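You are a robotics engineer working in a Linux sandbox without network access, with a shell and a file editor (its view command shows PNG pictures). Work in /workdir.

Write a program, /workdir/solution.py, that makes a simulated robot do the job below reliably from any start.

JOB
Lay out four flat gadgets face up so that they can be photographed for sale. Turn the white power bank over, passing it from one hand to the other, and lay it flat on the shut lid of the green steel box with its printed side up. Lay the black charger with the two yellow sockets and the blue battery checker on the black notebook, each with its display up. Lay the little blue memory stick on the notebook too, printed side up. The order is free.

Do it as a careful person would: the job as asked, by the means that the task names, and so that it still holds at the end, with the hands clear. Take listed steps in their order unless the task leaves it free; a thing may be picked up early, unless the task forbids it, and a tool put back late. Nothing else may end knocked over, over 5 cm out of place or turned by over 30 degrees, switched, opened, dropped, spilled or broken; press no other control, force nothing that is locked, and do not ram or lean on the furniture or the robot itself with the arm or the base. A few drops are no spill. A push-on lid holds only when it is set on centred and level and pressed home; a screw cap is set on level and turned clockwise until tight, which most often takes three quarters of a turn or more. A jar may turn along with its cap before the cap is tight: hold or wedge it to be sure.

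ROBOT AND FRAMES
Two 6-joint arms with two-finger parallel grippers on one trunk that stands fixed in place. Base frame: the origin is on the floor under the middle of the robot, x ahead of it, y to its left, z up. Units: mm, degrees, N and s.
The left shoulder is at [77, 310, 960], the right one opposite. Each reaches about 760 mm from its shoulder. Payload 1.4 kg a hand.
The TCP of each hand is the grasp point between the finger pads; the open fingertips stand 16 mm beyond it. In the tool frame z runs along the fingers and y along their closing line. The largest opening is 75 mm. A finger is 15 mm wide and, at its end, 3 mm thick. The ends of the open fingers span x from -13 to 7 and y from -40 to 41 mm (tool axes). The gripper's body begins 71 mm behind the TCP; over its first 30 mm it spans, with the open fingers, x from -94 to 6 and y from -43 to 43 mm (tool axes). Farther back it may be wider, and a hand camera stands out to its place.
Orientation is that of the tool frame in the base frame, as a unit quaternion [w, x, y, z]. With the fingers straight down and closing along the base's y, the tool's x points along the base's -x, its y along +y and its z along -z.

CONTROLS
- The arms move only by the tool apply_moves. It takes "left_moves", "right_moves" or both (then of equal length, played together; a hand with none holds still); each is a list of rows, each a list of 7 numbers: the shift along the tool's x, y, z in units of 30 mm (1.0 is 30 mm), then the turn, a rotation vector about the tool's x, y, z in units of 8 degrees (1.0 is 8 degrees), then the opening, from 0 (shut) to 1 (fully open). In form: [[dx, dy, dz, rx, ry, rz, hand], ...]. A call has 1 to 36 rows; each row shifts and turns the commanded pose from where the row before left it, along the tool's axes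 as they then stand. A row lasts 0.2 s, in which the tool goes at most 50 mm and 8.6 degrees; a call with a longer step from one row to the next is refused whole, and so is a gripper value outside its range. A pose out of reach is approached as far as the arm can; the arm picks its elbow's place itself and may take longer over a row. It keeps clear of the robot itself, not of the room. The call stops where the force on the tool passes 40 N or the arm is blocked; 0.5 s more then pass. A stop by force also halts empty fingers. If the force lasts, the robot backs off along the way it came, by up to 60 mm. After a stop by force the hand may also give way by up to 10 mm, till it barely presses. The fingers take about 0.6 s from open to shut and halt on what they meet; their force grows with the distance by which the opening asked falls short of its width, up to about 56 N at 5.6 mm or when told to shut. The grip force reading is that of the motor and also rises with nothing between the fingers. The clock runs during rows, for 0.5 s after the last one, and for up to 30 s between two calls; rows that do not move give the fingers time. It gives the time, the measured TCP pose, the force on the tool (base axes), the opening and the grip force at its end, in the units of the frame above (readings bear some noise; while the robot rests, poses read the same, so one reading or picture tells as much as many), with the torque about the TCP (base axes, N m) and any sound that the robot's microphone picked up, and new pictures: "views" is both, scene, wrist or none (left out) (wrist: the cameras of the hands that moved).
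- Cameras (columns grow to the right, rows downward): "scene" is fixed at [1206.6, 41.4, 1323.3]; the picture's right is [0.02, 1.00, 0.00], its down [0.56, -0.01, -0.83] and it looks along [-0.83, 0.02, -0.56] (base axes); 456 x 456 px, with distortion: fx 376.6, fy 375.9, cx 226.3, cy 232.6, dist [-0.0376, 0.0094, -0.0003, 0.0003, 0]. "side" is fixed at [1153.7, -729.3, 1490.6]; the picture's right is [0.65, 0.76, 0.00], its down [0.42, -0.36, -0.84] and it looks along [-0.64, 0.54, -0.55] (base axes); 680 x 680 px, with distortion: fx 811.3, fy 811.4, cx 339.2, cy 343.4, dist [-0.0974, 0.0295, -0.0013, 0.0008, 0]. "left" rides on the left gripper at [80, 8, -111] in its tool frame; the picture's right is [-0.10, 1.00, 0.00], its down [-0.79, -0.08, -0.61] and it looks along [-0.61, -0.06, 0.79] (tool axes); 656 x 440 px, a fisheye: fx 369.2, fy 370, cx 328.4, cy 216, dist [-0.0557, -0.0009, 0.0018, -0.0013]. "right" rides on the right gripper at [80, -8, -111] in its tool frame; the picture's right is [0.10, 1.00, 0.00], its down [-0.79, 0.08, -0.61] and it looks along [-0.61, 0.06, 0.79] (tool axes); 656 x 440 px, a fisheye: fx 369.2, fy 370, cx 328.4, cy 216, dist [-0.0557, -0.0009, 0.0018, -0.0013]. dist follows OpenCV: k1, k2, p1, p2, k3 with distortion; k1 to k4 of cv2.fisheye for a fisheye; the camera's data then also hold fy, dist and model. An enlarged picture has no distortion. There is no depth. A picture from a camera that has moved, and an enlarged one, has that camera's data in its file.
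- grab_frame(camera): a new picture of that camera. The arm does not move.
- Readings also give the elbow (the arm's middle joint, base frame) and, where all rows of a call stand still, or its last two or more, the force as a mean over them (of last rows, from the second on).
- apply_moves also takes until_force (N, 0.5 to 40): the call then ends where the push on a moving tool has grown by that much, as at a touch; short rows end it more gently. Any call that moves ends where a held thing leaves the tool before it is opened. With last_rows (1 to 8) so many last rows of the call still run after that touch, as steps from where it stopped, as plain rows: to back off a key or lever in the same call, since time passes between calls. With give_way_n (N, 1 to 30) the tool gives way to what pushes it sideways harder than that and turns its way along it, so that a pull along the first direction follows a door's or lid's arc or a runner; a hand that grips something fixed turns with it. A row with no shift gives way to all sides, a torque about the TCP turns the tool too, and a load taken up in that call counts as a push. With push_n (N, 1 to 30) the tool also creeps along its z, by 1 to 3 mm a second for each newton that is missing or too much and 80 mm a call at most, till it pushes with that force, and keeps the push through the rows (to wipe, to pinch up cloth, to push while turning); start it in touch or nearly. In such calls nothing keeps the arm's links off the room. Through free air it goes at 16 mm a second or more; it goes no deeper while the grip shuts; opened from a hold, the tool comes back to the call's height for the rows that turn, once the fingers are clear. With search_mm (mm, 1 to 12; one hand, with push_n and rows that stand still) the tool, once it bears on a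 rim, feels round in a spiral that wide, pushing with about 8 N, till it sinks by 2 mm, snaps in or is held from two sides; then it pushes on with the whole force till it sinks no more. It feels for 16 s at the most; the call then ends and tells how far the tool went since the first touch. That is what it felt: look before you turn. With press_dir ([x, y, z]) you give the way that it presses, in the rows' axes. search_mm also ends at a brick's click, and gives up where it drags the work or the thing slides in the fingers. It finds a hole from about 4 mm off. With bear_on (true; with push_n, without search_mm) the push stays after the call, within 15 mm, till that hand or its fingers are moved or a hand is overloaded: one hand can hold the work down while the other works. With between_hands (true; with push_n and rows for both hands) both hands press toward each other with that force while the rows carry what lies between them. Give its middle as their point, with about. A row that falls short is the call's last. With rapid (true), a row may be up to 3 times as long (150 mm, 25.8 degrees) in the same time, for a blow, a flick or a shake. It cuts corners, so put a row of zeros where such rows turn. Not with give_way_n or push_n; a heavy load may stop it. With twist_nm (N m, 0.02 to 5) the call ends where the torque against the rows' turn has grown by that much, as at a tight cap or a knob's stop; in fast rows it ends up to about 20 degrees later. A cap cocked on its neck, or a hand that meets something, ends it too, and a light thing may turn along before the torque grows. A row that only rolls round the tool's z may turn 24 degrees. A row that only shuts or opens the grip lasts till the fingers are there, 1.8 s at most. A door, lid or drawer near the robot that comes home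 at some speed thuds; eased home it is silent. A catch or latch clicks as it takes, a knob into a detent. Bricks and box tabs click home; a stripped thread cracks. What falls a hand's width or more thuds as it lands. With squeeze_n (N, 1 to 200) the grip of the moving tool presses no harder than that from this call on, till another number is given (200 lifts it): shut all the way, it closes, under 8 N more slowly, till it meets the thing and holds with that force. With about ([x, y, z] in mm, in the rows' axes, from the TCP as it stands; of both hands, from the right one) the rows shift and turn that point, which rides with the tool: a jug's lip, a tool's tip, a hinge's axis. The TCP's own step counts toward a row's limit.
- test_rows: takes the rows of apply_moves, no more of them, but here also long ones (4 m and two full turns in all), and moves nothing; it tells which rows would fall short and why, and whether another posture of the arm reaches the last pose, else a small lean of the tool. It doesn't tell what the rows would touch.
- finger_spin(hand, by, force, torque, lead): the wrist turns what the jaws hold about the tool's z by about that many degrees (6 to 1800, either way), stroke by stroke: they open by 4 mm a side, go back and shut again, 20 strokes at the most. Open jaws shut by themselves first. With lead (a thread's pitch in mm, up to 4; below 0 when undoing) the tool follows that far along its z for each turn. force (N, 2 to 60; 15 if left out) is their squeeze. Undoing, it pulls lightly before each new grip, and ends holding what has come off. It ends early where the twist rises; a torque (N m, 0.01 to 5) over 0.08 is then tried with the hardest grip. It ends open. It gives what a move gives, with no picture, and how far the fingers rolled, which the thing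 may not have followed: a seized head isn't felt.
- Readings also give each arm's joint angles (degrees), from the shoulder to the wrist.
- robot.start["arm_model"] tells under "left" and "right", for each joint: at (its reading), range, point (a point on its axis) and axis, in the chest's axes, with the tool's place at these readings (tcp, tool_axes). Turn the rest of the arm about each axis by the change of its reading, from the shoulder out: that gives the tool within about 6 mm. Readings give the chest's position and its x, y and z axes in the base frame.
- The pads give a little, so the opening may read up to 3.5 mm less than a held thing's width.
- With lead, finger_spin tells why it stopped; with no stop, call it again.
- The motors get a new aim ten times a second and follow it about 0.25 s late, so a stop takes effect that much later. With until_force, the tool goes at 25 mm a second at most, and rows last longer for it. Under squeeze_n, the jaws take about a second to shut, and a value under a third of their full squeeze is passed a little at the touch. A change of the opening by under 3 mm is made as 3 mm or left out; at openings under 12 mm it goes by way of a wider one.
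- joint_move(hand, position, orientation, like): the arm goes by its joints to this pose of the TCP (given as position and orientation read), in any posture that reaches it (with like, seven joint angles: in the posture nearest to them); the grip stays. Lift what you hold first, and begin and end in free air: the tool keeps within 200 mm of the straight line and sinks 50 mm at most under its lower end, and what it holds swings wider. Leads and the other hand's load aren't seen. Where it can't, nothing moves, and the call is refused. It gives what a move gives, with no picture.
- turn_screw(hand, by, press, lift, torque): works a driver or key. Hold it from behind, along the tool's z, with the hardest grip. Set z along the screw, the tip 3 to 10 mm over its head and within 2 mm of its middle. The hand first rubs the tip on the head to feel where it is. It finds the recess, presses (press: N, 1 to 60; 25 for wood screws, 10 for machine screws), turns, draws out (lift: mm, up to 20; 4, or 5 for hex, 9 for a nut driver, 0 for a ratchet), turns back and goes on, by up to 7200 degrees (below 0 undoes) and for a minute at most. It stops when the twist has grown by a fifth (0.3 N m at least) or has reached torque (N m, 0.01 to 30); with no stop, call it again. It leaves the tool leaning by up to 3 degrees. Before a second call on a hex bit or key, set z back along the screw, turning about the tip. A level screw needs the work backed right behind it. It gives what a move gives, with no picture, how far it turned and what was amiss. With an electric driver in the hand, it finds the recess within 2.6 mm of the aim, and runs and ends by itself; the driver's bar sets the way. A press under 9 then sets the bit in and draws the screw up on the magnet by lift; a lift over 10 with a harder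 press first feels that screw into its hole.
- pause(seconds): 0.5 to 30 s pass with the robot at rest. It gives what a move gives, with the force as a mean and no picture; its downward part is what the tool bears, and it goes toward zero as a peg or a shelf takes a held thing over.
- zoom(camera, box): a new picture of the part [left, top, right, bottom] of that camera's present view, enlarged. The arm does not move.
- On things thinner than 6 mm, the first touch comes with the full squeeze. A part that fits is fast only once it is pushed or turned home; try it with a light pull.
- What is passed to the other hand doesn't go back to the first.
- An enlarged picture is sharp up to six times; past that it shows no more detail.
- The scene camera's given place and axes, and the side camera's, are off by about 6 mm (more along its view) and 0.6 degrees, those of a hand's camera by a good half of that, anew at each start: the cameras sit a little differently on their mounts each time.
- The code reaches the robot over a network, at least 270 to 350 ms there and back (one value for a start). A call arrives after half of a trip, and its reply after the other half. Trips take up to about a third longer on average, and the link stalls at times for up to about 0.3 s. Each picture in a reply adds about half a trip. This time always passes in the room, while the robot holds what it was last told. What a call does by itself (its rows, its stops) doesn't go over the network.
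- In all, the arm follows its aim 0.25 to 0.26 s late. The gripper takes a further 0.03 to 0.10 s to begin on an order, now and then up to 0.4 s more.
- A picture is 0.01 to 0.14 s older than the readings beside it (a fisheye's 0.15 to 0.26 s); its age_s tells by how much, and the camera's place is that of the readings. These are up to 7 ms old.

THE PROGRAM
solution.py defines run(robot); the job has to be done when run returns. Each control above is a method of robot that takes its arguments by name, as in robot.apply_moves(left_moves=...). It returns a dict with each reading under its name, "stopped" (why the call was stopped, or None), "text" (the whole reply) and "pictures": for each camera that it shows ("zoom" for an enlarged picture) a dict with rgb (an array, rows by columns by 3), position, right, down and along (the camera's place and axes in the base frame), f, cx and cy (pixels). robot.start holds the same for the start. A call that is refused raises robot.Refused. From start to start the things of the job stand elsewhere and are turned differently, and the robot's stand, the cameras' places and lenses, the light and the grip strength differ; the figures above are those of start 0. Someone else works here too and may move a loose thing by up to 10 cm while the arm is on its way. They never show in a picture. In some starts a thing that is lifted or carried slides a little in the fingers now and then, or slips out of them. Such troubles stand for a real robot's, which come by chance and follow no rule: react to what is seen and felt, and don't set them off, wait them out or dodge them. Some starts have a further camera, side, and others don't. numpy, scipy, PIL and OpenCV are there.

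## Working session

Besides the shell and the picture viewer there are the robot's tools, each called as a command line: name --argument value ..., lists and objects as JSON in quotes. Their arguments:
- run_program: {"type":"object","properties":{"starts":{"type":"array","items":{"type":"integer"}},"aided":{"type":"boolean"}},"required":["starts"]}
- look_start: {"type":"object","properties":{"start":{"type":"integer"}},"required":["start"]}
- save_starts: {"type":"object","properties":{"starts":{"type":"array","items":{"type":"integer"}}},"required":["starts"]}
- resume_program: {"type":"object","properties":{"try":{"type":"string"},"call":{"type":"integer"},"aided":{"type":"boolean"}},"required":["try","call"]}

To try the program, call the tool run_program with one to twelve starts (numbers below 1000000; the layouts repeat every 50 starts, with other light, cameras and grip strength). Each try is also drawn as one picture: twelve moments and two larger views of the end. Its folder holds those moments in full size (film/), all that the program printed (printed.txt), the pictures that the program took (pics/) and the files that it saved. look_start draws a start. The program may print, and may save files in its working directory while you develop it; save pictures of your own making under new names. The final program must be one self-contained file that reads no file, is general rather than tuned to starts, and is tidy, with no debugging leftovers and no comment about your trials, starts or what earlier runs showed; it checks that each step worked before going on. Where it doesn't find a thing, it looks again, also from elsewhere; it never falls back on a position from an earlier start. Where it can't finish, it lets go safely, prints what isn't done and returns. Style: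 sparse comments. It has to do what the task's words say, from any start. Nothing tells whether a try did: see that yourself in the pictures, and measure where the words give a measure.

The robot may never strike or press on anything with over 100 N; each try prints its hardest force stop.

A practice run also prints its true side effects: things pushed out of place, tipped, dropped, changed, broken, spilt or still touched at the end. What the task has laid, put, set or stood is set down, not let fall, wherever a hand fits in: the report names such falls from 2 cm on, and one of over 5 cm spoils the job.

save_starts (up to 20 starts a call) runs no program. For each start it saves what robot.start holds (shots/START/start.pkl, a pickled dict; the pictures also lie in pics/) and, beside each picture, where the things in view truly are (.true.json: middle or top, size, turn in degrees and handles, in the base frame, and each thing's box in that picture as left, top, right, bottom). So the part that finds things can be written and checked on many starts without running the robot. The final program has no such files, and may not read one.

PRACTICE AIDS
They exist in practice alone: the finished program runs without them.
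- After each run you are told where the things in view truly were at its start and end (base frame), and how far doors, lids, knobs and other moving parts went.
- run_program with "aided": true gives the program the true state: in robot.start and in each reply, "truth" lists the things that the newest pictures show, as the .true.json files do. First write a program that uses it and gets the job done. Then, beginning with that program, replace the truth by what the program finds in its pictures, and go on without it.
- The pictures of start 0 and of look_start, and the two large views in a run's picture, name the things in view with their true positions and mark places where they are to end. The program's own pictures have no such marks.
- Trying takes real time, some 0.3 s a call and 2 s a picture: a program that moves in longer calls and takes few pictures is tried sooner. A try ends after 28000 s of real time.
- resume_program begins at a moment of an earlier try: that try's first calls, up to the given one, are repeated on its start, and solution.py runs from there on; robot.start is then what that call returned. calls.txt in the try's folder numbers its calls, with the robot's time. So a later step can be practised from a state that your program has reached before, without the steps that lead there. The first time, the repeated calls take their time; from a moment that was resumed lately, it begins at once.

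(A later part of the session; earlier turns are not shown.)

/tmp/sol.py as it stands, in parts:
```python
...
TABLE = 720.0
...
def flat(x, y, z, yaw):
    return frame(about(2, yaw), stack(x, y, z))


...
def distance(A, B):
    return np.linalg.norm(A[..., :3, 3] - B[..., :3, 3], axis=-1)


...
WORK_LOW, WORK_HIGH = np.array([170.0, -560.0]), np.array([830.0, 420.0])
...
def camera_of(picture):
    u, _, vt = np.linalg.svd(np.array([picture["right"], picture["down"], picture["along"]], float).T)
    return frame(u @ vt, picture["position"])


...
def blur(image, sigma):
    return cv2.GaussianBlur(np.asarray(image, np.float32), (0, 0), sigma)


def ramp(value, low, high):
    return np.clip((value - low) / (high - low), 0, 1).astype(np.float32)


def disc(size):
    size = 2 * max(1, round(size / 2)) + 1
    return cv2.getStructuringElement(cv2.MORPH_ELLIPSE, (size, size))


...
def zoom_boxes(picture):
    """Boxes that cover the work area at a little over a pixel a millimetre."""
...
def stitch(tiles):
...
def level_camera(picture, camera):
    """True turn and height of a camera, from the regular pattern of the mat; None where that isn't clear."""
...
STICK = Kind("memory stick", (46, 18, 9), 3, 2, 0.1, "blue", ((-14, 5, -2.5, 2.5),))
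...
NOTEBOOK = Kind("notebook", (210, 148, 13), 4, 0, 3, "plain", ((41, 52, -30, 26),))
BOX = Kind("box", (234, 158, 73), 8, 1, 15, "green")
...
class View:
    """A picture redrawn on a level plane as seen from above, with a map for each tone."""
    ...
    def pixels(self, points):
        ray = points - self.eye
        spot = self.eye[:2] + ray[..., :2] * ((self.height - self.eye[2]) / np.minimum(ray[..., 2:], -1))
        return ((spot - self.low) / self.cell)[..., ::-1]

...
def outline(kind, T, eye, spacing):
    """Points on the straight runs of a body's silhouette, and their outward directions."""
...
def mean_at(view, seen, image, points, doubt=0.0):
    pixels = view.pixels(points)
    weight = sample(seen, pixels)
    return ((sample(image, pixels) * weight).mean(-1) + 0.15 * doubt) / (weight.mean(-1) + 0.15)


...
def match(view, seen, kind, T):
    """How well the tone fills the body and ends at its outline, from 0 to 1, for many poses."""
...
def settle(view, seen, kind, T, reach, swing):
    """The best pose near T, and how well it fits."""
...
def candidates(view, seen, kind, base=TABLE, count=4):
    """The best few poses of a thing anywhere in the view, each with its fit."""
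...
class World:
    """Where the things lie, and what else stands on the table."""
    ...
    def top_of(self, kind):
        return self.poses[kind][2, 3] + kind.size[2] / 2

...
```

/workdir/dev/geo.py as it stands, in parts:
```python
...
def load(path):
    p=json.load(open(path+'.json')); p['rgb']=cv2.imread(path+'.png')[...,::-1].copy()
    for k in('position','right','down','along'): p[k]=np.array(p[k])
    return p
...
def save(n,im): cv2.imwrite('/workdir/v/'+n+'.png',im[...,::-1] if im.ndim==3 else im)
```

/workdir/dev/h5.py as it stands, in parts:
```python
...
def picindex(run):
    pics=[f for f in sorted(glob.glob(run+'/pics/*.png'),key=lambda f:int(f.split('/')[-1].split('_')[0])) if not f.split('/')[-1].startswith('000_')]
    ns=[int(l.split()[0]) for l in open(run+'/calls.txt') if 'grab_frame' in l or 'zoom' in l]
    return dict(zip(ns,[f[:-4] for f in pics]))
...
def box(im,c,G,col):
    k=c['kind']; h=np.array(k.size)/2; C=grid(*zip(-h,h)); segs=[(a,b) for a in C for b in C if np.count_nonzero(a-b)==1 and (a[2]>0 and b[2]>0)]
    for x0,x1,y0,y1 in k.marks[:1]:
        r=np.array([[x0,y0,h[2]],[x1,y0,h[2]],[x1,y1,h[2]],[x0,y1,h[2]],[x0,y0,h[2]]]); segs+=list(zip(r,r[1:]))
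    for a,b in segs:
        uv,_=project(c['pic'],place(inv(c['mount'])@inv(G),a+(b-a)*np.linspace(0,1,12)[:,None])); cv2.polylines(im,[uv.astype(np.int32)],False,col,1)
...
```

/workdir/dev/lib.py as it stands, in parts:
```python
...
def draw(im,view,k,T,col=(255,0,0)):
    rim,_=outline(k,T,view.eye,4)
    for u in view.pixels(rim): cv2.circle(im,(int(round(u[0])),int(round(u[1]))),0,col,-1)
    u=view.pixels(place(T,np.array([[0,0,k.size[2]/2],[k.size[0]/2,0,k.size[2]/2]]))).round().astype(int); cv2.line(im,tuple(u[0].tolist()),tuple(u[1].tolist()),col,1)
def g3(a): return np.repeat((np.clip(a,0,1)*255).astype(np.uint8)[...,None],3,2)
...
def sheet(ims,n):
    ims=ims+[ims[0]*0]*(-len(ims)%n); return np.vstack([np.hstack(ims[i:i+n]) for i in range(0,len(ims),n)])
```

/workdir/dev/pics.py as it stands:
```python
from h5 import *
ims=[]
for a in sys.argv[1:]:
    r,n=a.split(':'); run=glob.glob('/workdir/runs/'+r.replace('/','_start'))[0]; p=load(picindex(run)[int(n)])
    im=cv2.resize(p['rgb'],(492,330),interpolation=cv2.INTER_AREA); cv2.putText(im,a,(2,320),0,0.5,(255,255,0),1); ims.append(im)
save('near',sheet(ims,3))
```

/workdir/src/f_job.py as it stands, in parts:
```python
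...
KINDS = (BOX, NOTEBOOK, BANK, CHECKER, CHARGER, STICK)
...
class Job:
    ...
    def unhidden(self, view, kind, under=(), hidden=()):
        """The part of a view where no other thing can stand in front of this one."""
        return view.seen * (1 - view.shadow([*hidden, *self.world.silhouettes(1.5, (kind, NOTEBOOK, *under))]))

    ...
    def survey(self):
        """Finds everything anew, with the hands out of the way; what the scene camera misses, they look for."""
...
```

View /workdir/runs/017_start156/film.png

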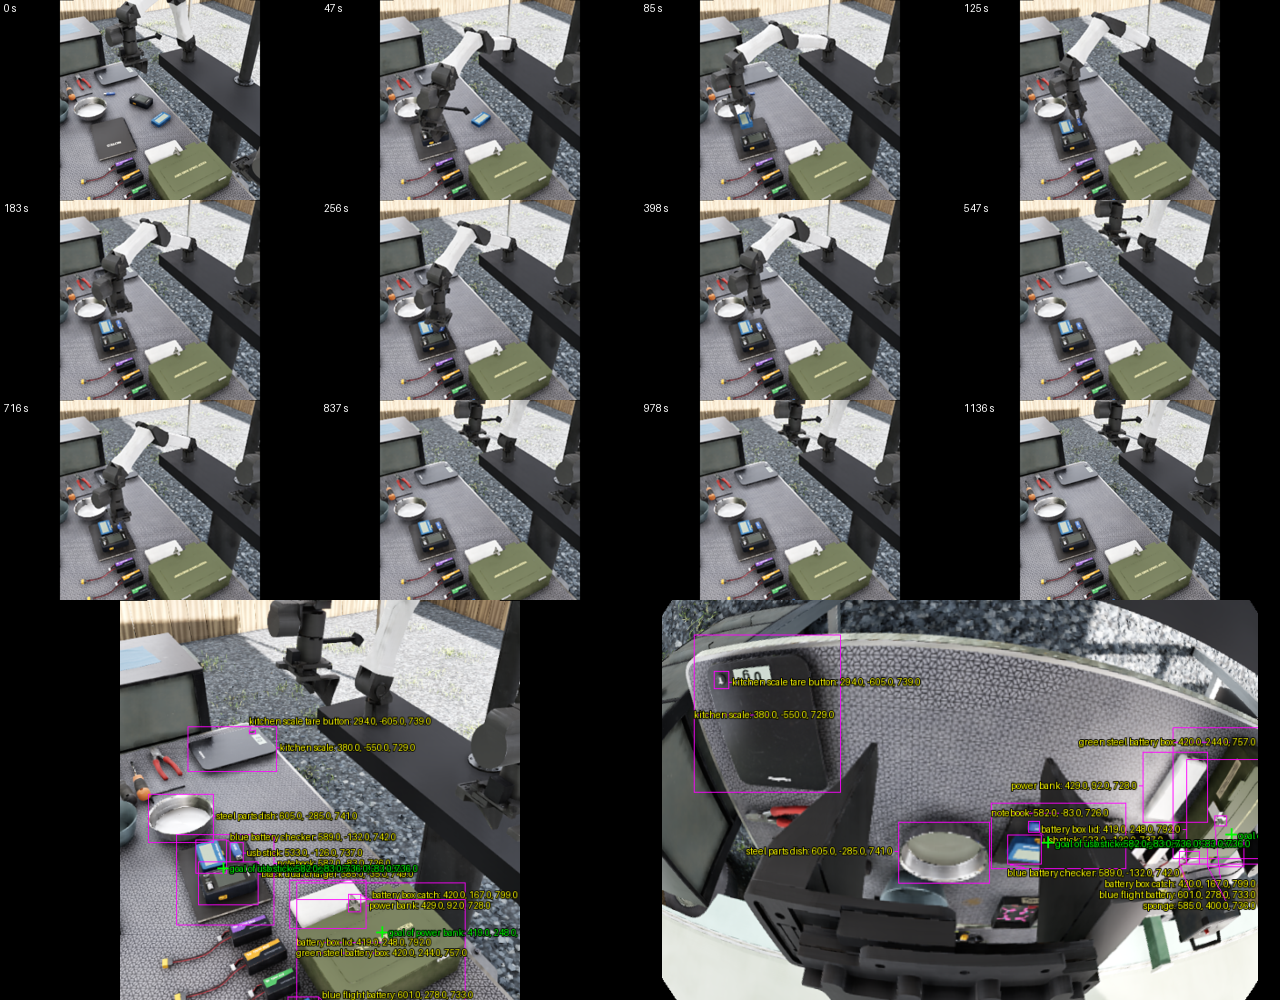

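```bash
cd /workdir/dev && python3 pics.py 017/156:17 017/156:42 017/156:91 017/156:144 017/156:146 017/156:148; sed -n 273,300p ../runs/017_start156/log.txt | cut -c1-220
```

```text
 144  218.1           look right dlevel [ 1.   0.  -0.  -0.3]
 144  218.1           settle memory stick [522.0 -143.4 737.5 y84.1] -> ([520.3 -143.7 737.5 y84.2], 0.94)
 144  218.1           <- 0.00 [522.0 -143.4 737.5 y84.2] hand <523.6 -143.3 811.5 az-96.0 t0.3 r-0.4> res [ 1.2  0.3  0.2 -0.1  0.  -0.1]
 145  220.8         line(right, <522.3 -140.4 765.0 az-95.8 t-0.0 r0.0>, 12) -> None at <521.6 -142.2 762.9 az-95.6 t-0.2 r-0.7> w34.0 F[-2.3 -1.5  1. ]
 145  220.8         trim(right, <522.3 -140.4 765.0 az-95.8 t-0.0 r0.0>, [3.  2.3 3.  1.2 1.2 1.2], 4) -> None [ 1.8  0.5 -2.1 -0.7  0.2  0.1]
 145  220.8         sight(right, memory stick, True)
 146  220.8           look right dlevel [ 0.3  0.1  0.  -0. ]
 146  220.8           settle memory stick [522.0 -143.4 737.5 y84.2] -> ([526.7 -131.0 737.5 y-97.2], 0.41)
 146  220.8           <- 0.00 [522.0 -143.4 737.5 y82.8] hand <518.1 -141.7 763.1 az-95.7 t-0.1 r-0.7> res [-2.1  0.6  0.4  0.   0.  -0.1]
 147  222.9         line(right, <522.4 -140.4 765.0 az-97.2 t-0.0 r0.0>, 12) -> None at <523.8 -141.9 767.6 az-96.7 t0.2 r0.1> w34.0 F[-6.6 -1.8  0.9]
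 147  222.9         trim(right, <522.4 -140.4 765.0 az-97.2 t-0.0 r0.0>, [3.  2.3 3.  1.2 1.2 1.2], 4) -> None [ 1.2 -1.6  2.6  0.1 -0.2  0.5]
 147  222.9         sight(right, memory stick, True)
 148  222.9           look right dlevel [-0.2 -0.  -0.   0.1]
 148  222.9           settle memory stick [522.0 -143.4 737.5 y82.8] -> ([523.5 -130.7 737.5 y-97.3], 0.43)
 148  222.9           <- 0.00 [522.0 -143.4 737.5 y82.7] hand <524.1 -141.9 767.4 az-96.6 t0.2 r0.1> res [-1.6  0.4  0.2 -0.  -0.  -0. ]
 148  222.9         <- <522.4 -140.4 750.0 az-97.3 t-0.0 r0.0> 
 148  222.9       descend(right, <522.4 -140.4 750.0 az-97.3 t-0.0 r0.0>)
 149  225.7         line(right, <522.4 -140.4 750.0 az-97.3 t-0.0 r0.0>, 5) -> None at <521.3 -141.6 749.0 az-96.7 t-0.1 r-0.3> w34.0 F[-6.7 -1.6  1.9]
 149  225.7         <- True at <521.3 -141.6 749.0 az-96.7 t-0.1 r-0.3> w34.0 F[-6.7 -1.6  1.9]
 150  227.3       set_width(right, 0) -> None at <522.7 -142.2 748.4 az-97.1 t-0.0 r-0.0> w0.0 F[ 0.  -0.5  1.6]
 151  228.9       set_width(right, 34) -> None at <516.7 -141.7 748.8 az-96.9 t-0.1 r-1.5> w34.0 F[-0.5 -0.9  2.9]
 151  228.9       !! pick: Setback the grip on the memory stick missed
 151  228.9     !! gadget_step: Setback the grip on the memory stick missed
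 151  228.9   recover()
 152  230.5     set_width(right, 46.00) -> None at <515.8 -141.5 749.1 az-96.9 t-0.0 r-1.8> w45.9 F[ 1.  -0.4  2.3]
 153  232.5     line(right, <516.7 -141.6 794.1 az-96.9 t-0.0 r-1.8>) -> None at <515.2 -141.9 791.6 az-96.4 t-0.3 r-2.2> w45.9 F[ 4.1  0.9 -3.3]
 153  232.5     travel(right, <225.0 -300.0 975.0 az-0.0 t-8.0 r0.0>, 75.00)
 154  236.7       <- None at <226.8 -302.6 975.8 az0.3 t-8.0 r-0.2> w74.8 F[2.9 2.4 0.5]
```

View /workdir/v/near.png

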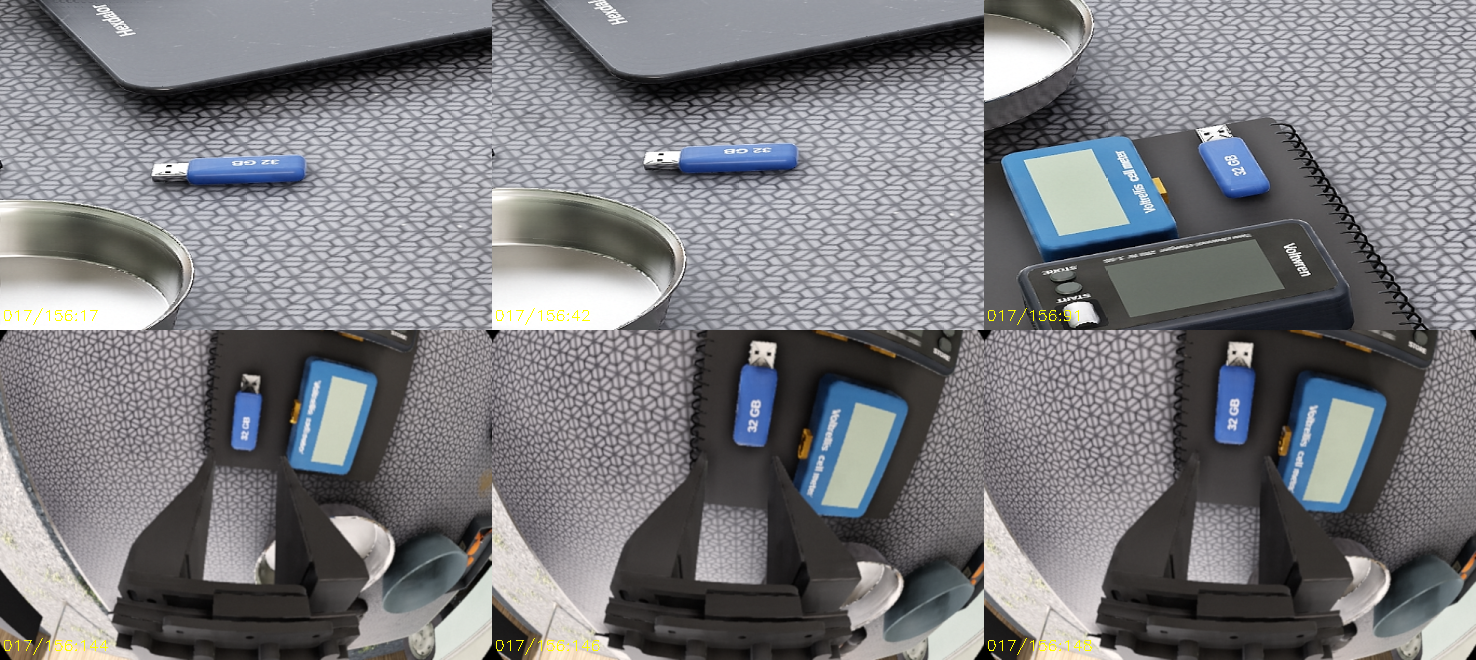

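```bash
cd /workdir && for r in runs/01[2-7]_*; do [ -f $r/log.txt ] && echo "$(basename $r) B: $(grep 'print power' $r/log.txt | awk '{printf "%s ", $NF}' | cut -c1-90) S: $(grep 'print memory' $r/log.txt | awk '{printf "%s ", $NF}' | cut -c1-80)"; done; cat dev/z_level.py
```

```text
012_start26 B: 0.004 0.002 0.004 0.004 0.002 0.003 0.198  S: 0.459 0.373 0.353 0.412 0.387 0.391 0.390 
012_start51 B: 0.005 0.005 0.004 0.005 0.003 0.003 0.005 0.002 0.002 0.217  S: 0.404 0.461 0.336 0.312 0.315 0.317 0.314 0.327 0.326 0.333 
012_start58 B: 0.002 0.002 0.002 0.001 0.002 0.001 0.001 0.001 0.001 0.001 0.001 0.001 0.002 0.172  S: 0.323 0.322 0.290 0.294 0.292 0.290 0.291 0.290 0.295 0.291 0.293 0.293 0.292 0.
012_start65 B: -0.007 -0.004 0.002 0.001 0.001 0.000 0.233  S: 0.453 0.366 0.381 0.385 0.394 0.394 0.396 
012_start73 B: 0.002 0.003 0.005 0.002 0.002 0.001 0.001 0.163  S: 0.231 0.235 0.273 0.289 0.293 0.291 0.289 0.295 
012_start76 B: 0.002 0.001 0.001 0.001 0.000 0.001 0.001 0.001 0.002 0.003 0.002 0.140  S: 0.273 0.273 0.275 0.274 0.275 0.273 0.275 0.245 0.230 0.230 0.232 0.229 
013_start100 B: 0.003 0.003 0.003 0.003 0.002 0.002 0.210  S: 0.398 0.395 0.376 0.380 0.371 0.374 0.372 
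013_start101 B: 0.002 0.001 0.001 0.001 0.001 0.210  S: 0.485 0.486 0.345 0.306 0.323 0.332 
013_start102 B: 0.002 0.001 0.001 0.001 0.001 0.266  S: 0.241 0.302 0.315 0.371 0.372 0.373 
013_start103 B: 0.002 0.003 0.001 0.002 0.003 0.003 0.002 0.004 0.194  S: 0.321 0.321 0.304 0.313 0.307 0.299 0.296 0.304 0.295 
013_start104 B: 0.004 0.003 0.003 0.004 0.001 0.212  S: 0.428 0.401 0.406 0.413 0.402 0.413 
013_start105 B: 0.001 0.003 0.001 0.001 0.001 0.217  S: 0.264 0.277 0.250 0.242 0.242 0.233 
013_start108 B: 0.002 0.004 0.001 0.002 0.001 0.002 0.002 0.001 0.282 0.205 0.001 0.002 0.001 0.218  S: 0.229 0.232 0.231 0.226 0.231 0.269 0.268 0.268 0.250 0.246 0.251 0.250 0.253 0.
013_start123 B: 0.003 0.003 0.003 0.002 0.001 0.191  S: 0.356 0.333 0.292 0.298 0.299 0.299 
013_start58 B: 0.002 0.001 0.002 0.001 0.002 0.185  S: 0.322 0.321 0.291 0.350 0.352 0.351 
013_start76 B: 0.002 0.001 0.002 0.001 0.001 0.003 0.150  S: 0.273 0.274 0.273 0.258 0.209 0.209 0.211 
014_start103 B: 0.002 0.003 0.005 0.004 0.001 0.000 0.003 0.002 0.177  S: 0.322 0.312 0.314 0.318 0.313 0.313 0.301 0.310 0.306 
014_start106 B: 0.002 -0.000 0.000 -0.001 -0.000 0.237  S: 0.327 0.331 0.332 0.386 0.381 0.384 
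014_start107 B: 0.002 0.004 0.003 0.001 0.006 0.216  S: 0.272 0.172 0.166 0.176 0.179 0.179 
014_start108 B: 0.002 0.003 0.001 0.002 -0.002 -0.001 -0.000 0.205  S: 0.229 0.233 0.247 0.259 0.257 0.273 0.261 0.270 
014_start109 B: 0.001 -0.000 0.000 -0.000 -0.000 0.196  S: 0.362 0.307 0.327 0.305 0.307 0.306 
014_start110 B: -0.001 0.000 -0.000 -0.000 0.001 0.002 0.002 0.001 0.232  S: 0.342 0.339 0.341 0.316 0.323 0.324 0.321 0.324 0.323 
014_start111 B: 0.001 -0.001 -0.001 -0.000 -0.000 -0.000 0.000 0.001 0.001 0.218  S: 0.258 0.263 0.259 0.255 0.254 0.305 0.304 0.304 0.304 0.305 
014_start112 B: -0.003 -0.004 -0.004 -0.004 -0.005 -0.004 -0.005 -0.001 0.002 -0.000 0.208  S: 0.370 0.402 0.369 0.387 0.386 0.383 0.373 0.375 0.376 0.368 0.377 
014_start113 B: 0.002 0.003 0.002 0.003 0.001 0.229  S: 0.294 0.268 0.260 0.265 0.239 0.245 
014_start114 B: 0.002 0.000 0.001 0.000 -0.002 0.213  S: 0.285 0.287 0.301 0.296 0.295 0.296 
014_start115 B: 0.001 0.003 0.004 0.003 0.001 -0.000 0.184  S: 0.424 0.298 0.294 0.309 0.312 0.289 0.290 
014_start116 B: -0.001 -0.002 -0.003 -0.003 -0.003 0.002 0.236  S: 0.358 0.324 0.281 0.280 0.276 0.282 0.283 
015_start117 B: 0.002 0.004 0.003 0.003 0.003 0.003 0.242  S: 0.315 0.344 0.348 0.360 0.353 0.354 0.361 
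015_start118 B: 0.001 0.003 0.005 0.001 0.003 0.005 0.258  S: 0.288 0.271 0.290 0.269 0.269 0.265 0.261 
015_start119 B: 0.001 0.001 0.002 0.002 0.002 0.004 0.001 0.200  S: 0.396 0.392 0.399 0.338 0.342 0.343 0.339 0.339 
015_start120 B: 0.004 0.002 0.003 0.003 0.003 0.003 0.002 0.172  S: 0.255 0.256 0.254 0.284 0.242 0.234 0.236 0.234 
015_start121 B: 0.001 0.001 0.002 0.001 0.001 0.123 0.204 0.001 0.219  S: 0.184 0.244 0.245 0.245 0.242 0.244 0.243 0.244 0.243 
015_start122 B: 0.001 0.000 -0.000 -0.000 0.000 0.154  S: 0.300 0.262 0.253 0.249 0.252 0.252 
015_start124 B: 0.001 0.001 0.001 0.001 -0.000 0.003 0.001 0.164  S: 0.296 0.308 0.302 0.291 0.285 0.292 0.291 0.291 
015_start125 B: -0.000 0.000 0.000 -0.001 0.001 0.160  S: 0.307 0.276 0.279 0.281 0.278 0.281 
015_start126 B: 0.002 0.001 0.003 0.004 0.002 0.310  S: 0.209 0.221 0.212 0.242 0.243 0.239 
015_start127 B: -0.001 -0.003 -0.002 -0.003 -0.003 0.001 0.338  S: 0.364 0.325 0.199 0.203 0.191 0.191 0.202 
015_start128 B: 0.001 0.002 0.002 0.002 0.000 0.155  S: 0.308 0.309 0.283 0.286 0.285 0.284 
015_start129 B: 0.003 0.002 0.003 0.002 0.003 0.001 0.204  S: 0.311 0.285 0.280 0.284 0.291 0.304 0.308 
016_start150 B: 0.003 0.003 0.003 0.006 0.006 0.290 0.226  S: 0.329 0.315 0.344 0.334 0.343 0.344 0.336 
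016_start152 B: 0.003 0.001 0.001 0.003 0.002 0.002 0.303 0.141 0.325 0.329 0.195  S: 0.381 0.392 0.252 0.248 0.262 0.278 0.272 0.279 0.279 0.275 0.276 
016_start154 B: 0.001 0.000 -0.000 0.001 -0.001 0.341 0.338 0.268  S: 0.332 0.334 0.331 0.330 0.330 0.331 0.326 0.330 
016_start157 B: 0.001 0.001 0.002 0.002 0.001 0.229 0.217  S: 0.237 0.316 0.319 0.299 0.304 0.303 0.297 
017_start152 B: 0.003 0.002 0.001 0.002 0.003 0.003 0.326 0.271  S: 0.382 0.251 0.250 0.252 0.267 0.277 0.274 0.279 
017_start153 B: 0.001 0.000 0.002 0.001 0.001 0.001 0.269 0.271 0.273 0.266 0.159  S: 0.272 0.216 0.213 0.217 0.217 0.211 0.215 0.216 0.218 0.213 0.213 
017_start155 B: -0.002 -0.000 -0.001 0.000 0.002 0.199 0.189 0.188 0.219  S: 0.266 0.238 0.197 0.211 0.210 0.213 0.214 0.212 0.212 
017_start156 B: 0.053 0.052 0.056 0.059 0.054 0.057 0.056 0.059 0.053 0.056 0.059 0.055 0.059 0.056 0.056  S: 0.136 -0.090 -0.091 0.152 0.150 0.156 0.157 0.166 0.156 0.160 0.162 0.157 0.153 
017_start159 B: 0.002 0.002 0.001 0.002 0.001 0.188 0.115  S: 0.283 0.261 0.253 0.251 0.249 0.251 0.258 

# DEV scenario: bank first; after the first pass it is set aside face up and counts as not passed
_po = Job.pass_over
def _p(s, kind):
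    first = not s.face_up[kind]
    _po(s, kind)
    if first:
        s.lay(s.left, free_spots(s.world, s.left, kind, s.left.load.grasp, s.left.pose, tool_frame([400, -60, TABLE], 0, 0))[0][0], None)
        s.passed = False
        raise Setback("dev: set aside")
Job.pass_over = _p
```

```bash
cd /workdir && cat src/b_camera.py | head -120; cat dev/geo.py | head -40
```

```text
# ---------------------------------------------------------------- cameras

MAT_PITCH = 14.05
MAT_WAVES = np.array([k / MAT_PITCH * about(2, a)[:2, 0] for k, first in ((3, 0), (3 ** 0.5, 30))
                      for a in (first, first + 60, first + 120)])
WORK_LOW, WORK_HIGH = np.array([170.0, -560.0]), np.array([830.0, 420.0])

# Rim of a finger as its camera sees it, in tool axes; y counts outward from the pad.
FINGER_RIM = np.array([[13, 18.3, -58.2], [7, 7, -15], [6.7, 2, 12.9], [6.3, 0, 13.3], [-3.7, 0, 15.2],
                       [-24.7, 1.3, -1]])
FINGER_HULL = np.r_[FINGER_RIM, [[-47, 0, -31], [-94, 0, -65], [-94, 28, -65], [13, 28, -65]]]


def camera_of(picture):
    u, _, vt = np.linalg.svd(np.array([picture["right"], picture["down"], picture["along"]], float).T)
    return frame(u @ vt, picture["position"])


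def camera_mount(hand):
    R = Rotation.from_matrix([[0.0971, -0.7871, -0.6092], [0.9953, 0.0768, 0.0594], [0, -0.6121, 0.7908]]).as_matrix()
    if hand == "left":
        R = np.diag([1, -1, 1]) @ R @ np.diag([-1, 1, 1])
    return frame(R, [80, 8 * SIDE[hand], -111])


def project(picture, points):
    """Pixels of points given in camera axes, and whether the picture holds them."""
    x, y, z = np.moveaxis(points, -1, 0)
    r = np.hypot(x, y) + 1e-9
    k = picture.get("dist")
    if picture.get("model") == "fisheye":
        t = np.arctan2(r, z)
        t2 = t * t
        scale = t * (1 + t2 * (k[0] + t2 * (k[1] + t2 * (k[2] + t2 * k[3])))) / r
    else:
        scale = 1 / np.maximum(z, 1)
        if k is not None:
            r2 = (r * scale) ** 2
            scale = scale * (1 + r2 * (k[0] + r2 * k[1]))
    u, v = picture["cx"] + picture["f"] * x * scale, picture["cy"] + picture.get("fy", picture["f"]) * y * scale
    rows, columns = picture["rgb"].shape[:2]
    inside = (z > 0.2 * r) & (u > 1) & (u < columns - 2) & (v > 1) & (v < rows - 2)
    return np.stack([u, v], -1).astype(np.float32), inside


def sample(image, pixels, mode=cv2.INTER_LINEAR):
    pixels = np.asarray(pixels, np.float32)
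    count = pixels.size // 2
    packed = np.zeros((-(-count // 1024) * 1024, 2), np.float32)
    packed[:count] = pixels.reshape(-1, 2)
    values = cv2.remap(image, packed.reshape(-1, 1024, 2), None, mode)
    return values.reshape((-1,) + image.shape[2:])[:count].reshape(pixels.shape[:-1] + image.shape[2:])


def blur(image, sigma):
    return cv2.GaussianBlur(np.asarray(image, np.float32), (0, 0), sigma)


def ramp(value, low, high):
    return np.clip((value - low) / (high - low), 0, 1).astype(np.float32)


def disc(size):
    size = 2 * max(1, round(size / 2)) + 1
    return cv2.getStructuringElement(cv2.MORPH_ELLIPSE, (size, size))


def log_gray(picture):
    return np.log(picture["rgb"].mean(2, dtype=np.float32) + 10)


def zoom_boxes(picture):
    """Boxes that cover the work area at a little over a pixel a millimetre."""
    camera = camera_of(picture)
    x, y = grid(*[np.arange(a, b + 1, 20) for a, b in zip(WORK_LOW + 20, WORK_HIGH)]).T
    uv, inside = project(picture, place(inv(camera), stack(x, y, TABLE)))
    uv, limit = uv[inside], np.array(picture["rgb"].shape[1::-1])
    ray = np.r_[(WORK_LOW + WORK_HIGH) / 2, TABLE] - camera[:3, 3]
    size = int(min(limit.min(), limit[0] * 1.1 * picture["f"] * -ray[2] / (ray @ ray)))
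    low, high = uv.min(0), uv.max(0)
    counts = np.ceil((high - low - 6) / (size - 6)).astype(int)
    corners = np.clip(grid(*map(np.linspace, low, high - size, counts)), 0, limit - size).astype(int)
    return [[*c.tolist(), *(c + size).tolist()] for c in corners if ((uv > c) & (uv < c + size)).all(1).sum() > 10]


def stitch(tiles):
    f = np.mean([t["f"] for t in tiles])
    shape = np.array(tiles[0]["rgb"].shape[1::-1])
    low = np.min([-np.array([t["cx"], t["cy"]]) * f / t["f"] for t in tiles], 0)
    high = np.max([(shape - [t["cx"], t["cy"]]) * f / t["f"] for t in tiles], 0)
    size = tuple((high - low).astype(int).tolist())
    across, down = (np.minimum(np.arange(n), np.arange(n)[::-1]).astype(np.float32) for n in shape)
    fade, total, weight = np.minimum(down[:, None], across), 0, 0
    for t in tiles:
        k = f / t["f"]
        M = np.array([[k, 0, -t["cx"] * k - low[0]], [0, k, -t["cy"] * k - low[1]]])
        w = cv2.warpAffine(fade, M, size)
        rgb = cv2.warpAffine(t["rgb"], M, size, flags=cv2.INTER_CUBIC, borderMode=cv2.BORDER_REPLICATE)
        total, weight = total + rgb * w[..., None], weight + w
    rgb = (total / np.maximum(weight, 1e-3)[..., None]).astype(np.uint8)
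    return dict(rgb=rgb, f=f, cx=-low[0], cy=-low[1], blind=(weight < 1).astype(np.uint8))


def finger_points(points, width, side):
    return (points + [0, width / 2, 0]) * [1, side, 1]


def mask_hand(picture, mount, width, load=None):
    """Marks the fingers, and what they hold, as blind spots of a hand's picture."""
    blind = np.zeros(picture["rgb"].shape[:2], np.uint8)
    for hull in [finger_points(FINGER_HULL, width, side) for side in (-1, 1)] + ([] if load is None else [load]):
        dense = (hull[:, None, None] + (hull - hull[:, None])[:, :, None] * np.linspace(0, 1, 6)[:, None])
        uv, _ = project(picture, place(inv(mount), dense.reshape(-1, 3)))
        cv2.fillConvexPoly(blind, cv2.convexHull(uv.astype(np.int32)), 1)
    return dict(picture, blind=cv2.dilate(blind, disc(6)))


def fit_mount(hand, shots):
import numpy as np, cv2, json, glob, pickle
from scipy.spatial.transform import Rotation as Rot
def camR(p): 
    M=np.array([p['right'],p['down'],p['along']],float).T
    u,s,vt=np.linalg.svd(M); return u@vt
def proj_c(p,X):
    X=np.asarray(X,float); fy=p.get('fy',p['f']); d=p.get('dist')
    x,y,z=X[...,0],X[...,1],X[...,2]
    if p.get('model')=='fisheye':
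        r=np.hypot(x,y)+1e-12; t=np.arctan2(r,z); t2=t*t
        td=t*(1+t2*(d[0]+t2*(d[1]+t2*(d[2]+t2*d[3]))))
        a,b=x/r*td,y/r*td
    else:
        a,b=x/z,y/z
        if d is not None and np.any(d):
            r2=a*a+b*b; k=1+r2*(d[0]+r2*(d[1]+r2*d[4]))
            a,b=a*k+2*d[2]*a*b+d[3]*(r2+2*a*a), b*k+d[2]*(r2+2*b*b)+2*d[3]*a*b
    return np.stack([p['cx']+p['f']*a,p['cy']+fy*b],-1)
def proj(p,X,R=None,t=None):
    R=camR(p) if R is None else R; t=np.array(p['position']) if t is None else t
    return proj_c(p,(np.asarray(X,float)-t)@R)
def corners(t):
    s=np.array(t['size'])/2; c=np.array([[i,j,k] for i in(-1,1) for j in(-1,1) for k in(-1,1)])*s
    return Rot.from_euler('z',t['yaw'],degrees=True).apply(c)+t['centre']
def truth(s):
    th={}
    for f in glob.glob(f'/workdir/shots/{s}/pics/*.true.json'):
        for t in json.load(open(f))['things']: th[t['name']]=t
    return th
def start(s): return pickle.load(open(f'/workdir/shots/{s}/start.pkl','rb'))
def load(path):
    p=json.load(open(path+'.json')); p['rgb']=cv2.imread(path+'.png')[...,::-1].copy()
    for k in('position','right','down','along'): p[k]=np.array(p[k])
    return p
def ortho(p,x0,x1,y0,y1,res,z=720,R=None,t=None):
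    X,Y=np.meshgrid(np.arange(x0,x1,res),np.arange(y0,y1,res),indexing='ij')
    uv=proj(p,np.stack([X,Y,np.full_like(X,z)],-1),R,t).astype(np.float32)
    return cv2.remap(p['rgb'],uv[...,0],uv[...,1],cv2.INTER_CUBIC)
def save(n,im): cv2.imwrite('/workdir/v/'+n+'.png',im[...,::-1] if im.ndim==3 else im)
```

```bash
cd /workdir/dev && grep -n zoom ../runs/017_start156/calls.txt | head -16 | cut -c1-120; cat > t1.py <<'E'
from h5 import *
run='/workdir/runs/017_start156'; idx=picindex(run)
ims=[]
cam=None
for ns in (range(3,9),range(34,40),range(84,90)):
    t=[load(idx[n]) for n in ns]; p=stitch(t)
    if cam is None: cam=level_camera(p,camera_of(t[0]))
    v=View(p,cam,WORK_LOW-[60,0],WORK_HIGH,1.0)
    T=flat(468,-399.9,724.5,-24.4) if ns[0]<80 else flat(524,-143.7,737.5,83)
    print(match(v,v.seen,STICK,T), settle(v,v.seen,STICK,T,9,9)[1], v.neutral)
    u=v.pixels(T[None,:3,3])[0].astype(int); sl=np.s_[u[1]-45:u[1]+45,u[0]-45:u[0]+45]
    im=v.rgb.copy(); draw(im,v,STICK,T)
    for a in (v.rgb,im,g3(v.tones['blue']),g3(v.edges['blue']/1.2)): ims.append(cv2.resize(a[sl],None,fx=3.5,fy=3.5,interpolation=cv2.INTER_NEAREST))
save('t1',sheet(ims,4))
E
python3 t1.py
```

```text
3:3 5.0 s zoom
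4:4 5.5 s zoom
5:5 5.9 s zoom
6:6 6.4 s zoom
7:7 6.8 s zoom
8:8 7.2 s zoom
16:16 26.8 s zoom
17:17 27.3 s zoom
28:28 48.4 s zoom
34:34 60.7 s zoom
35:35 61.2 s zoom
36:36 61.7 s zoom
37:37 62.1 s zoom
38:38 62.6 s zoom
39:39 63.0 s zoom
41:41 65.1 s zoom
0.17076264 0.46538397669792175 [4.88 4.88 4.92]
0.16067553 0.4435536861419678 [4.92 4.91 4.96]
0.6973764 0.6950080990791321 [4.93 4.92 4.96]
```

View /workdir/v/t1.png

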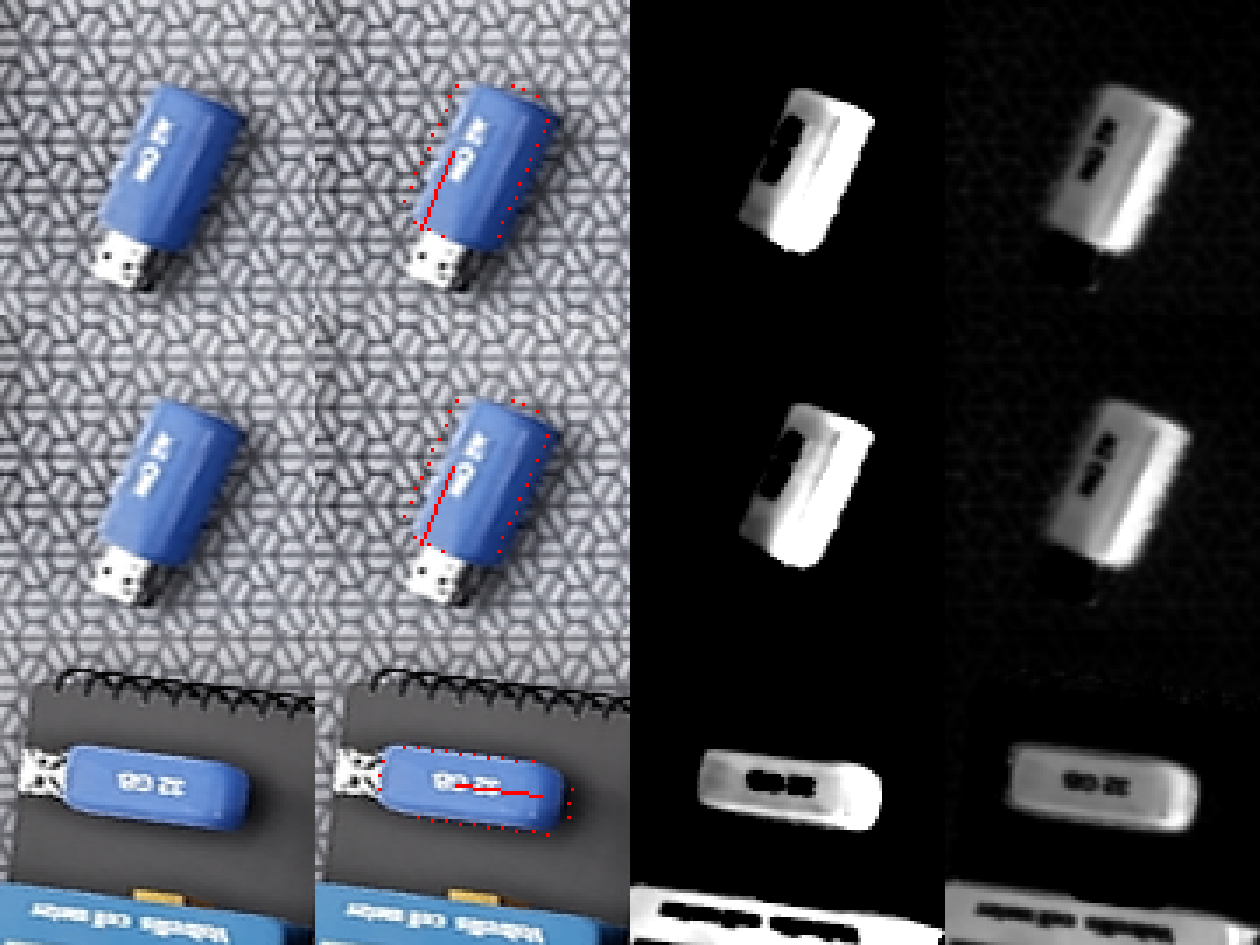

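```bash
cd /workdir/dev && ls ../runs/017_start156 | head -20; nproc; cat > t2.py <<'E'
from h5 import *
from multiprocessing import Pool
def surveys(run):
    idx=picindex(run); log=open(run+'/log.txt').read().splitlines(); out=[]
    zs=[int(l.split()[0]) for l in open(run+'/calls.txt') if 'zoom' in l]
    nb=len(zoom_boxes(load(glob.glob(run+'/pics/000_scene.png')[0][:-4])))
    start=None
    for l in log:
        if 'survey()' in l: start=int(l.split()[0])
        elif '<- None box[' in l and start is not None:
            ns=[n for n in zs if n>start][:nb]
            poses={m[0]:flat(*map(float,m[1:])) for m in re.findall(r'(\w+)\[(\S+) (\S+) (\S+) y(\S+)\]',l)}
            out.append(([idx[n] for n in ns],poses)); start=None
    return out
KN={k.name.split()[-1]:k for k in KINDS}
def prep(run):
    S=surveys(run); res=[]; cam=None
    for i,(fs,poses) in enumerate(S):
        if i not in (0,len(S)-1) and '156' not in run: continue
        if '156' in run and i>4: continue
        t=[load(f) for f in fs]; p=stitch(t)
        if cam is None: cam=level_camera(p,camera_of(t[0]))
        res.append((run.split('/')[-1]+'.%d'%i,p,cam,poses))
    return res
if __name__=='__main__':
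    runs=sorted(glob.glob('/workdir/runs/01[2-7]_*'))
    with Pool(4) as P: R=sum(P.map(prep,runs),[])
    pickle.dump(R,open('/tmp/surveys.pkl','wb')); print(len(R))
E
time python3 t2.py
```

```text
calls.txt
film
film.png
held.pkl
log.txt
looks.pkl
pics
printed.txt
rec.pkl
solution.py
2
101
real	0m33.228s
user	1m1.477s
sys	0m3.463s
```

```bash
cd /workdir/dev && cat > t3.py <<'E'
from h5 import *
from multiprocessing import Pool
KN={k.name.split()[-1]:k for k in KINDS}
R=pickle.load(open('/tmp/surveys.pkl','rb'))
def opts(v):
    e=v.edges['blue']
    c=cv2.morphologyEx(e,cv2.MORPH_CLOSE,disc(8/v.cell))
    top=cv2.dilate(blur(e,1.5/v.cell),disc(24/v.cell))
    return [ramp(e,.35,.7),ramp(c,.35,.7),ramp(c,.25,.55),ramp(c,.2,.45)*ramp(top,0.35,0.7),ramp(c,.25,.5)*ramp(top,0.45,0.7)]
def one(r):
    name,p,cam,poses=r
    if 'stick' not in poses: return name,[]
    v=View(p,cam,WORK_LOW-[60,0],WORK_HIGH,1.0); j=Job.__new__(Job); j.world=World(); j.world.poses={KN[k]:T for k,T in poses.items() if k!='stick'}
    G=poses['stick']
    if '156' in name and G[2,3]<730: G=flat(469.5,-397,724.5,-24)
    out=[]
    for tone in opts(v):
        v.tones['blue']=tone; good=(0,99); bad=0
        for under in [[],[NOTEBOOK],[BOX]]:
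            seen=j.unhidden(v,STICK,under)
            for T,fit in candidates(v,seen,STICK,j.world.top_of(*under) if under else TABLE):
                if not under:
                    rim,o=outline(STICK,T,v.eye,4); fit*=min(1.0,0.45+float(mean_at(v,seen,v.tones['mat'],rim+9*o,0.6)))
                if j.world.under(STICK,T)!=under: continue
                if distance(T,G)<20: good=max(good,(fit,distance(T,G)))
                else: bad=max(bad,fit)
        out.append((*good,bad))
    return name,out
if __name__=='__main__':
    with Pool(2) as P: O=P.map(one,R)
    pickle.dump(O,open('/tmp/t3.pkl','wb'))
    A=np.array([o for n,o in O if o])
    for i in range(A.shape[1]): print(i,'good',np.sort(A[:,i,0])[:8],np.median(A[:,i,0]).round(2),'dist',np.sort(A[:,i,1])[::-1][:6],'bad',np.sort(A[:,i,2])[::-1][:8])
    for n,o in O:
        if o and (min(x[0] for x in o)<0.72 or max(x[2] for x in o)>0.55): print(n,' | '.join('%.2f %.0f %.2f'%x for x in o))
E
time python3 t3.py
```

```text
0 good [0.   0.52 0.53 0.54 0.55 0.59 0.62 0.62] 0.88 dist [99.   19.99 10.42 10.15 10.12  9.22] bad [0.83 0.63 0.63 0.62 0.6  0.6  0.6  0.58]
1 good [0.46 0.52 0.53 0.54 0.54 0.58 0.61 0.64] 0.91 dist [19.99 10.39 10.36 10.34  3.62  3.09] bad [0.88 0.67 0.66 0.65 0.62 0.62 0.59 0.59]
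2 good [0.57 0.61 0.62 0.65 0.66 0.66 0.66 0.68] 0.94 dist [3.62 3.1  1.77 1.44 1.18 1.18] bad [0.97 0.68 0.66 0.66 0.66 0.66 0.63 0.59]
3 good [0.55 0.64 0.66 0.66 0.68 0.7  0.7  0.7 ] 0.94 dist [3.62 3.21 3.13 1.87 1.44 1.39] bad [0.97 0.68 0.67 0.67 0.67 0.64 0.64 0.62]
4 good [0.6  0.6  0.64 0.65 0.66 0.66 0.68 0.69] 0.95 dist [3.62 3.21 3.1  1.95 1.51 1.44] bad [0.97 0.69 0.67 0.67 0.66 0.66 0.63 0.59]
012_start73.0 0.82 0 0.53 | 0.85 0 0.55 | 0.98 0 0.56 | 1.00 0 0.57 | 0.99 0 0.57
012_start73.7 0.92 0 0.63 | 0.96 0 0.65 | 1.00 0 0.68 | 1.00 0 0.56 | 1.00 0 0.69
012_start76.0 0.62 0 0.34 | 0.66 0 0.36 | 0.66 0 0.30 | 0.66 0 0.32 | 0.66 0 0.34
013_start101.0 0.97 0 0.55 | 0.99 0 0.57 | 0.99 0 0.52 | 0.98 0 0.53 | 0.99 0 0.52
013_start101.5 0.00 99 0.54 | 0.58 3 0.57 | 0.68 3 0.52 | 0.70 3 0.52 | 0.69 3 0.52
013_start102.0 0.55 9 0.51 | 0.53 1 0.56 | 0.69 1 0.56 | 0.77 1 0.57 | 0.72 1 0.56
013_start102.5 0.96 0 0.51 | 0.99 0 0.56 | 0.97 0 0.56 | 0.95 0 0.56 | 0.97 0 0.56
013_start103.8 0.86 0 0.49 | 0.90 0 0.48 | 0.87 0 0.57 | 0.83 0 0.56 | 0.86 0 0.56
013_start108.0 0.70 0 0.44 | 0.76 0 0.39 | 0.92 0 0.47 | 0.93 0 0.45 | 0.93 0 0.47
013_start58.5 0.80 2 0.58 | 0.90 0 0.39 | 0.94 0 0.35 | 0.94 0 0.36 | 0.94 0 0.35
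013_start76.0 0.62 0 0.34 | 0.66 0 0.36 | 0.66 0 0.30 | 0.66 0 0.31 | 0.66 0 0.34
013_start76.6 0.81 0 0.83 | 0.87 0 0.88 | 0.96 0 0.97 | 0.96 0 0.97 | 0.96 0 0.97
014_start106.0 0.86 0 0.62 | 0.89 0 0.66 | 0.98 0 0.66 | 0.98 0 0.67 | 0.98 0 0.66
014_start106.5 0.89 0 0.63 | 0.91 0 0.67 | 0.95 0 0.66 | 0.96 0 0.68 | 0.96 0 0.67
014_start108.0 0.70 0 0.44 | 0.76 0 0.39 | 0.92 0 0.47 | 0.93 0 0.45 | 0.93 0 0.47
014_start108.7 0.70 1 0.36 | 0.78 0 0.38 | 0.90 0 0.47 | 0.88 0 0.46 | 0.87 0 0.47
014_start109.0 0.87 0 0.55 | 0.91 0 0.59 | 0.96 0 0.59 | 0.96 0 0.59 | 0.96 0 0.59
014_start109.5 0.82 1 0.56 | 0.86 1 0.59 | 0.89 0 0.59 | 0.89 0 0.59 | 0.89 0 0.59
014_start112.10 0.82 0 0.48 | 0.80 0 0.53 | 0.66 1 0.54 | 0.55 0 0.50 | 0.60 0 0.51
014_start114.5 0.96 0 0.56 | 0.99 0 0.45 | 0.97 0 0.46 | 0.94 0 0.55 | 0.97 0 0.46
014_start115.6 0.59 0 0.32 | 0.46 0 0.35 | 0.57 0 0.35 | 0.64 0 0.36 | 0.60 0 0.36
015_start117.0 0.78 0 0.60 | 0.82 0 0.62 | 0.94 0 0.66 | 0.95 0 0.67 | 0.95 0 0.67
015_start117.6 0.76 0 0.60 | 0.71 0 0.62 | 0.71 0 0.66 | 0.70 0 0.67 | 0.71 0 0.66
015_start121.0 0.66 0 0.40 | 0.68 0 0.47 | 0.88 0 0.50 | 0.98 0 0.48 | 0.92 0 0.50
015_start122.0 0.90 0 0.60 | 0.88 2 0.57 | 0.93 0 0.63 | 0.94 3 0.64 | 0.92 3 0.63
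015_start122.5 0.93 0 0.58 | 0.97 0 0.56 | 0.99 0 0.56 | 0.98 0 0.64 | 0.99 0 0.56
015_start126.0 0.69 0 0.53 | 0.71 0 0.55 | 0.92 1 0.56 | 0.98 1 0.55 | 0.95 1 0.56
015_start126.5 0.82 0 0.53 | 0.85 0 0.55 | 0.94 0 0.56 | 0.93 0 0.57 | 0.92 0 0.56
015_start127.0 0.87 0 0.49 | 0.91 0 0.54 | 0.96 0 0.55 | 0.96 0 0.56 | 0.96 0 0.55
015_start127.6 0.83 0 0.49 | 0.87 0 0.54 | 0.79 0 0.55 | 0.73 0 0.56 | 0.77 0 0.55
015_start129.6 0.78 0 0.51 | 0.80 0 0.54 | 0.82 0 0.55 | 0.77 0 0.55 | 0.82 0 0.55
016_start150.6 0.88 0 0.55 | 0.91 0 0.42 | 0.95 0 0.43 | 0.95 0 0.41 | 0.96 0 0.43
016_start152.6 0.94 0 0.40 | 0.96 0 0.43 | 0.89 0 0.43 | 0.83 0 0.62 | 0.88 0 0.44
016_start157.0 0.63 0 0.56 | 0.64 0 0.57 | 0.85 0 0.59 | 0.95 0 0.59 | 0.89 0 0.59
016_start157.6 0.70 0 0.56 | 0.77 1 0.57 | 0.89 0 0.58 | 0.92 0 0.58 | 0.91 0 0.58
017_start153.10 0.71 0 0.28 | 0.61 0 0.30 | 0.68 0 0.31 | 0.68 0 0.34 | 0.69 0 0.34
017_start155.0 0.64 0 0.53 | 0.67 0 0.57 | 0.89 0 0.58 | 0.90 0 0.51 | 0.88 0 0.58
017_start155.8 0.64 0 0.53 | 0.80 4 0.56 | 0.85 4 0.58 | 0.79 4 0.50 | 0.82 4 0.58
017_start156.0 0.54 10 0.00 | 0.52 10 0.00 | 0.65 1 0.00 | 0.76 1 0.36 | 0.68 1 0.32
017_start156.1 0.52 10 0.00 | 0.54 10 0.00 | 0.61 1 0.00 | 0.72 1 0.35 | 0.64 1 0.31
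017_start156.2 0.53 10 0.00 | 0.54 10 0.00 | 0.62 1 0.00 | 0.73 1 0.34 | 0.65 1 0.31
017_start156.3 0.70 0 0.40 | 0.73 0 0.00 | 0.97 0 0.47 | 0.83 0 0.50 | 0.76 0 0.50
017_start156.4 0.63 0 0.00 | 0.66 0 0.00 | 0.88 0 0.00 | 0.77 0 0.00 | 0.70 0 0.00
017_start159.6 0.74 0 0.00 | 0.68 0 0.00 | 0.73 0 0.00 | 0.70 0 0.00 | 0.72 0 0.00
real	0m57.907s
user	1m48.609s
sys	0m1.921s
```

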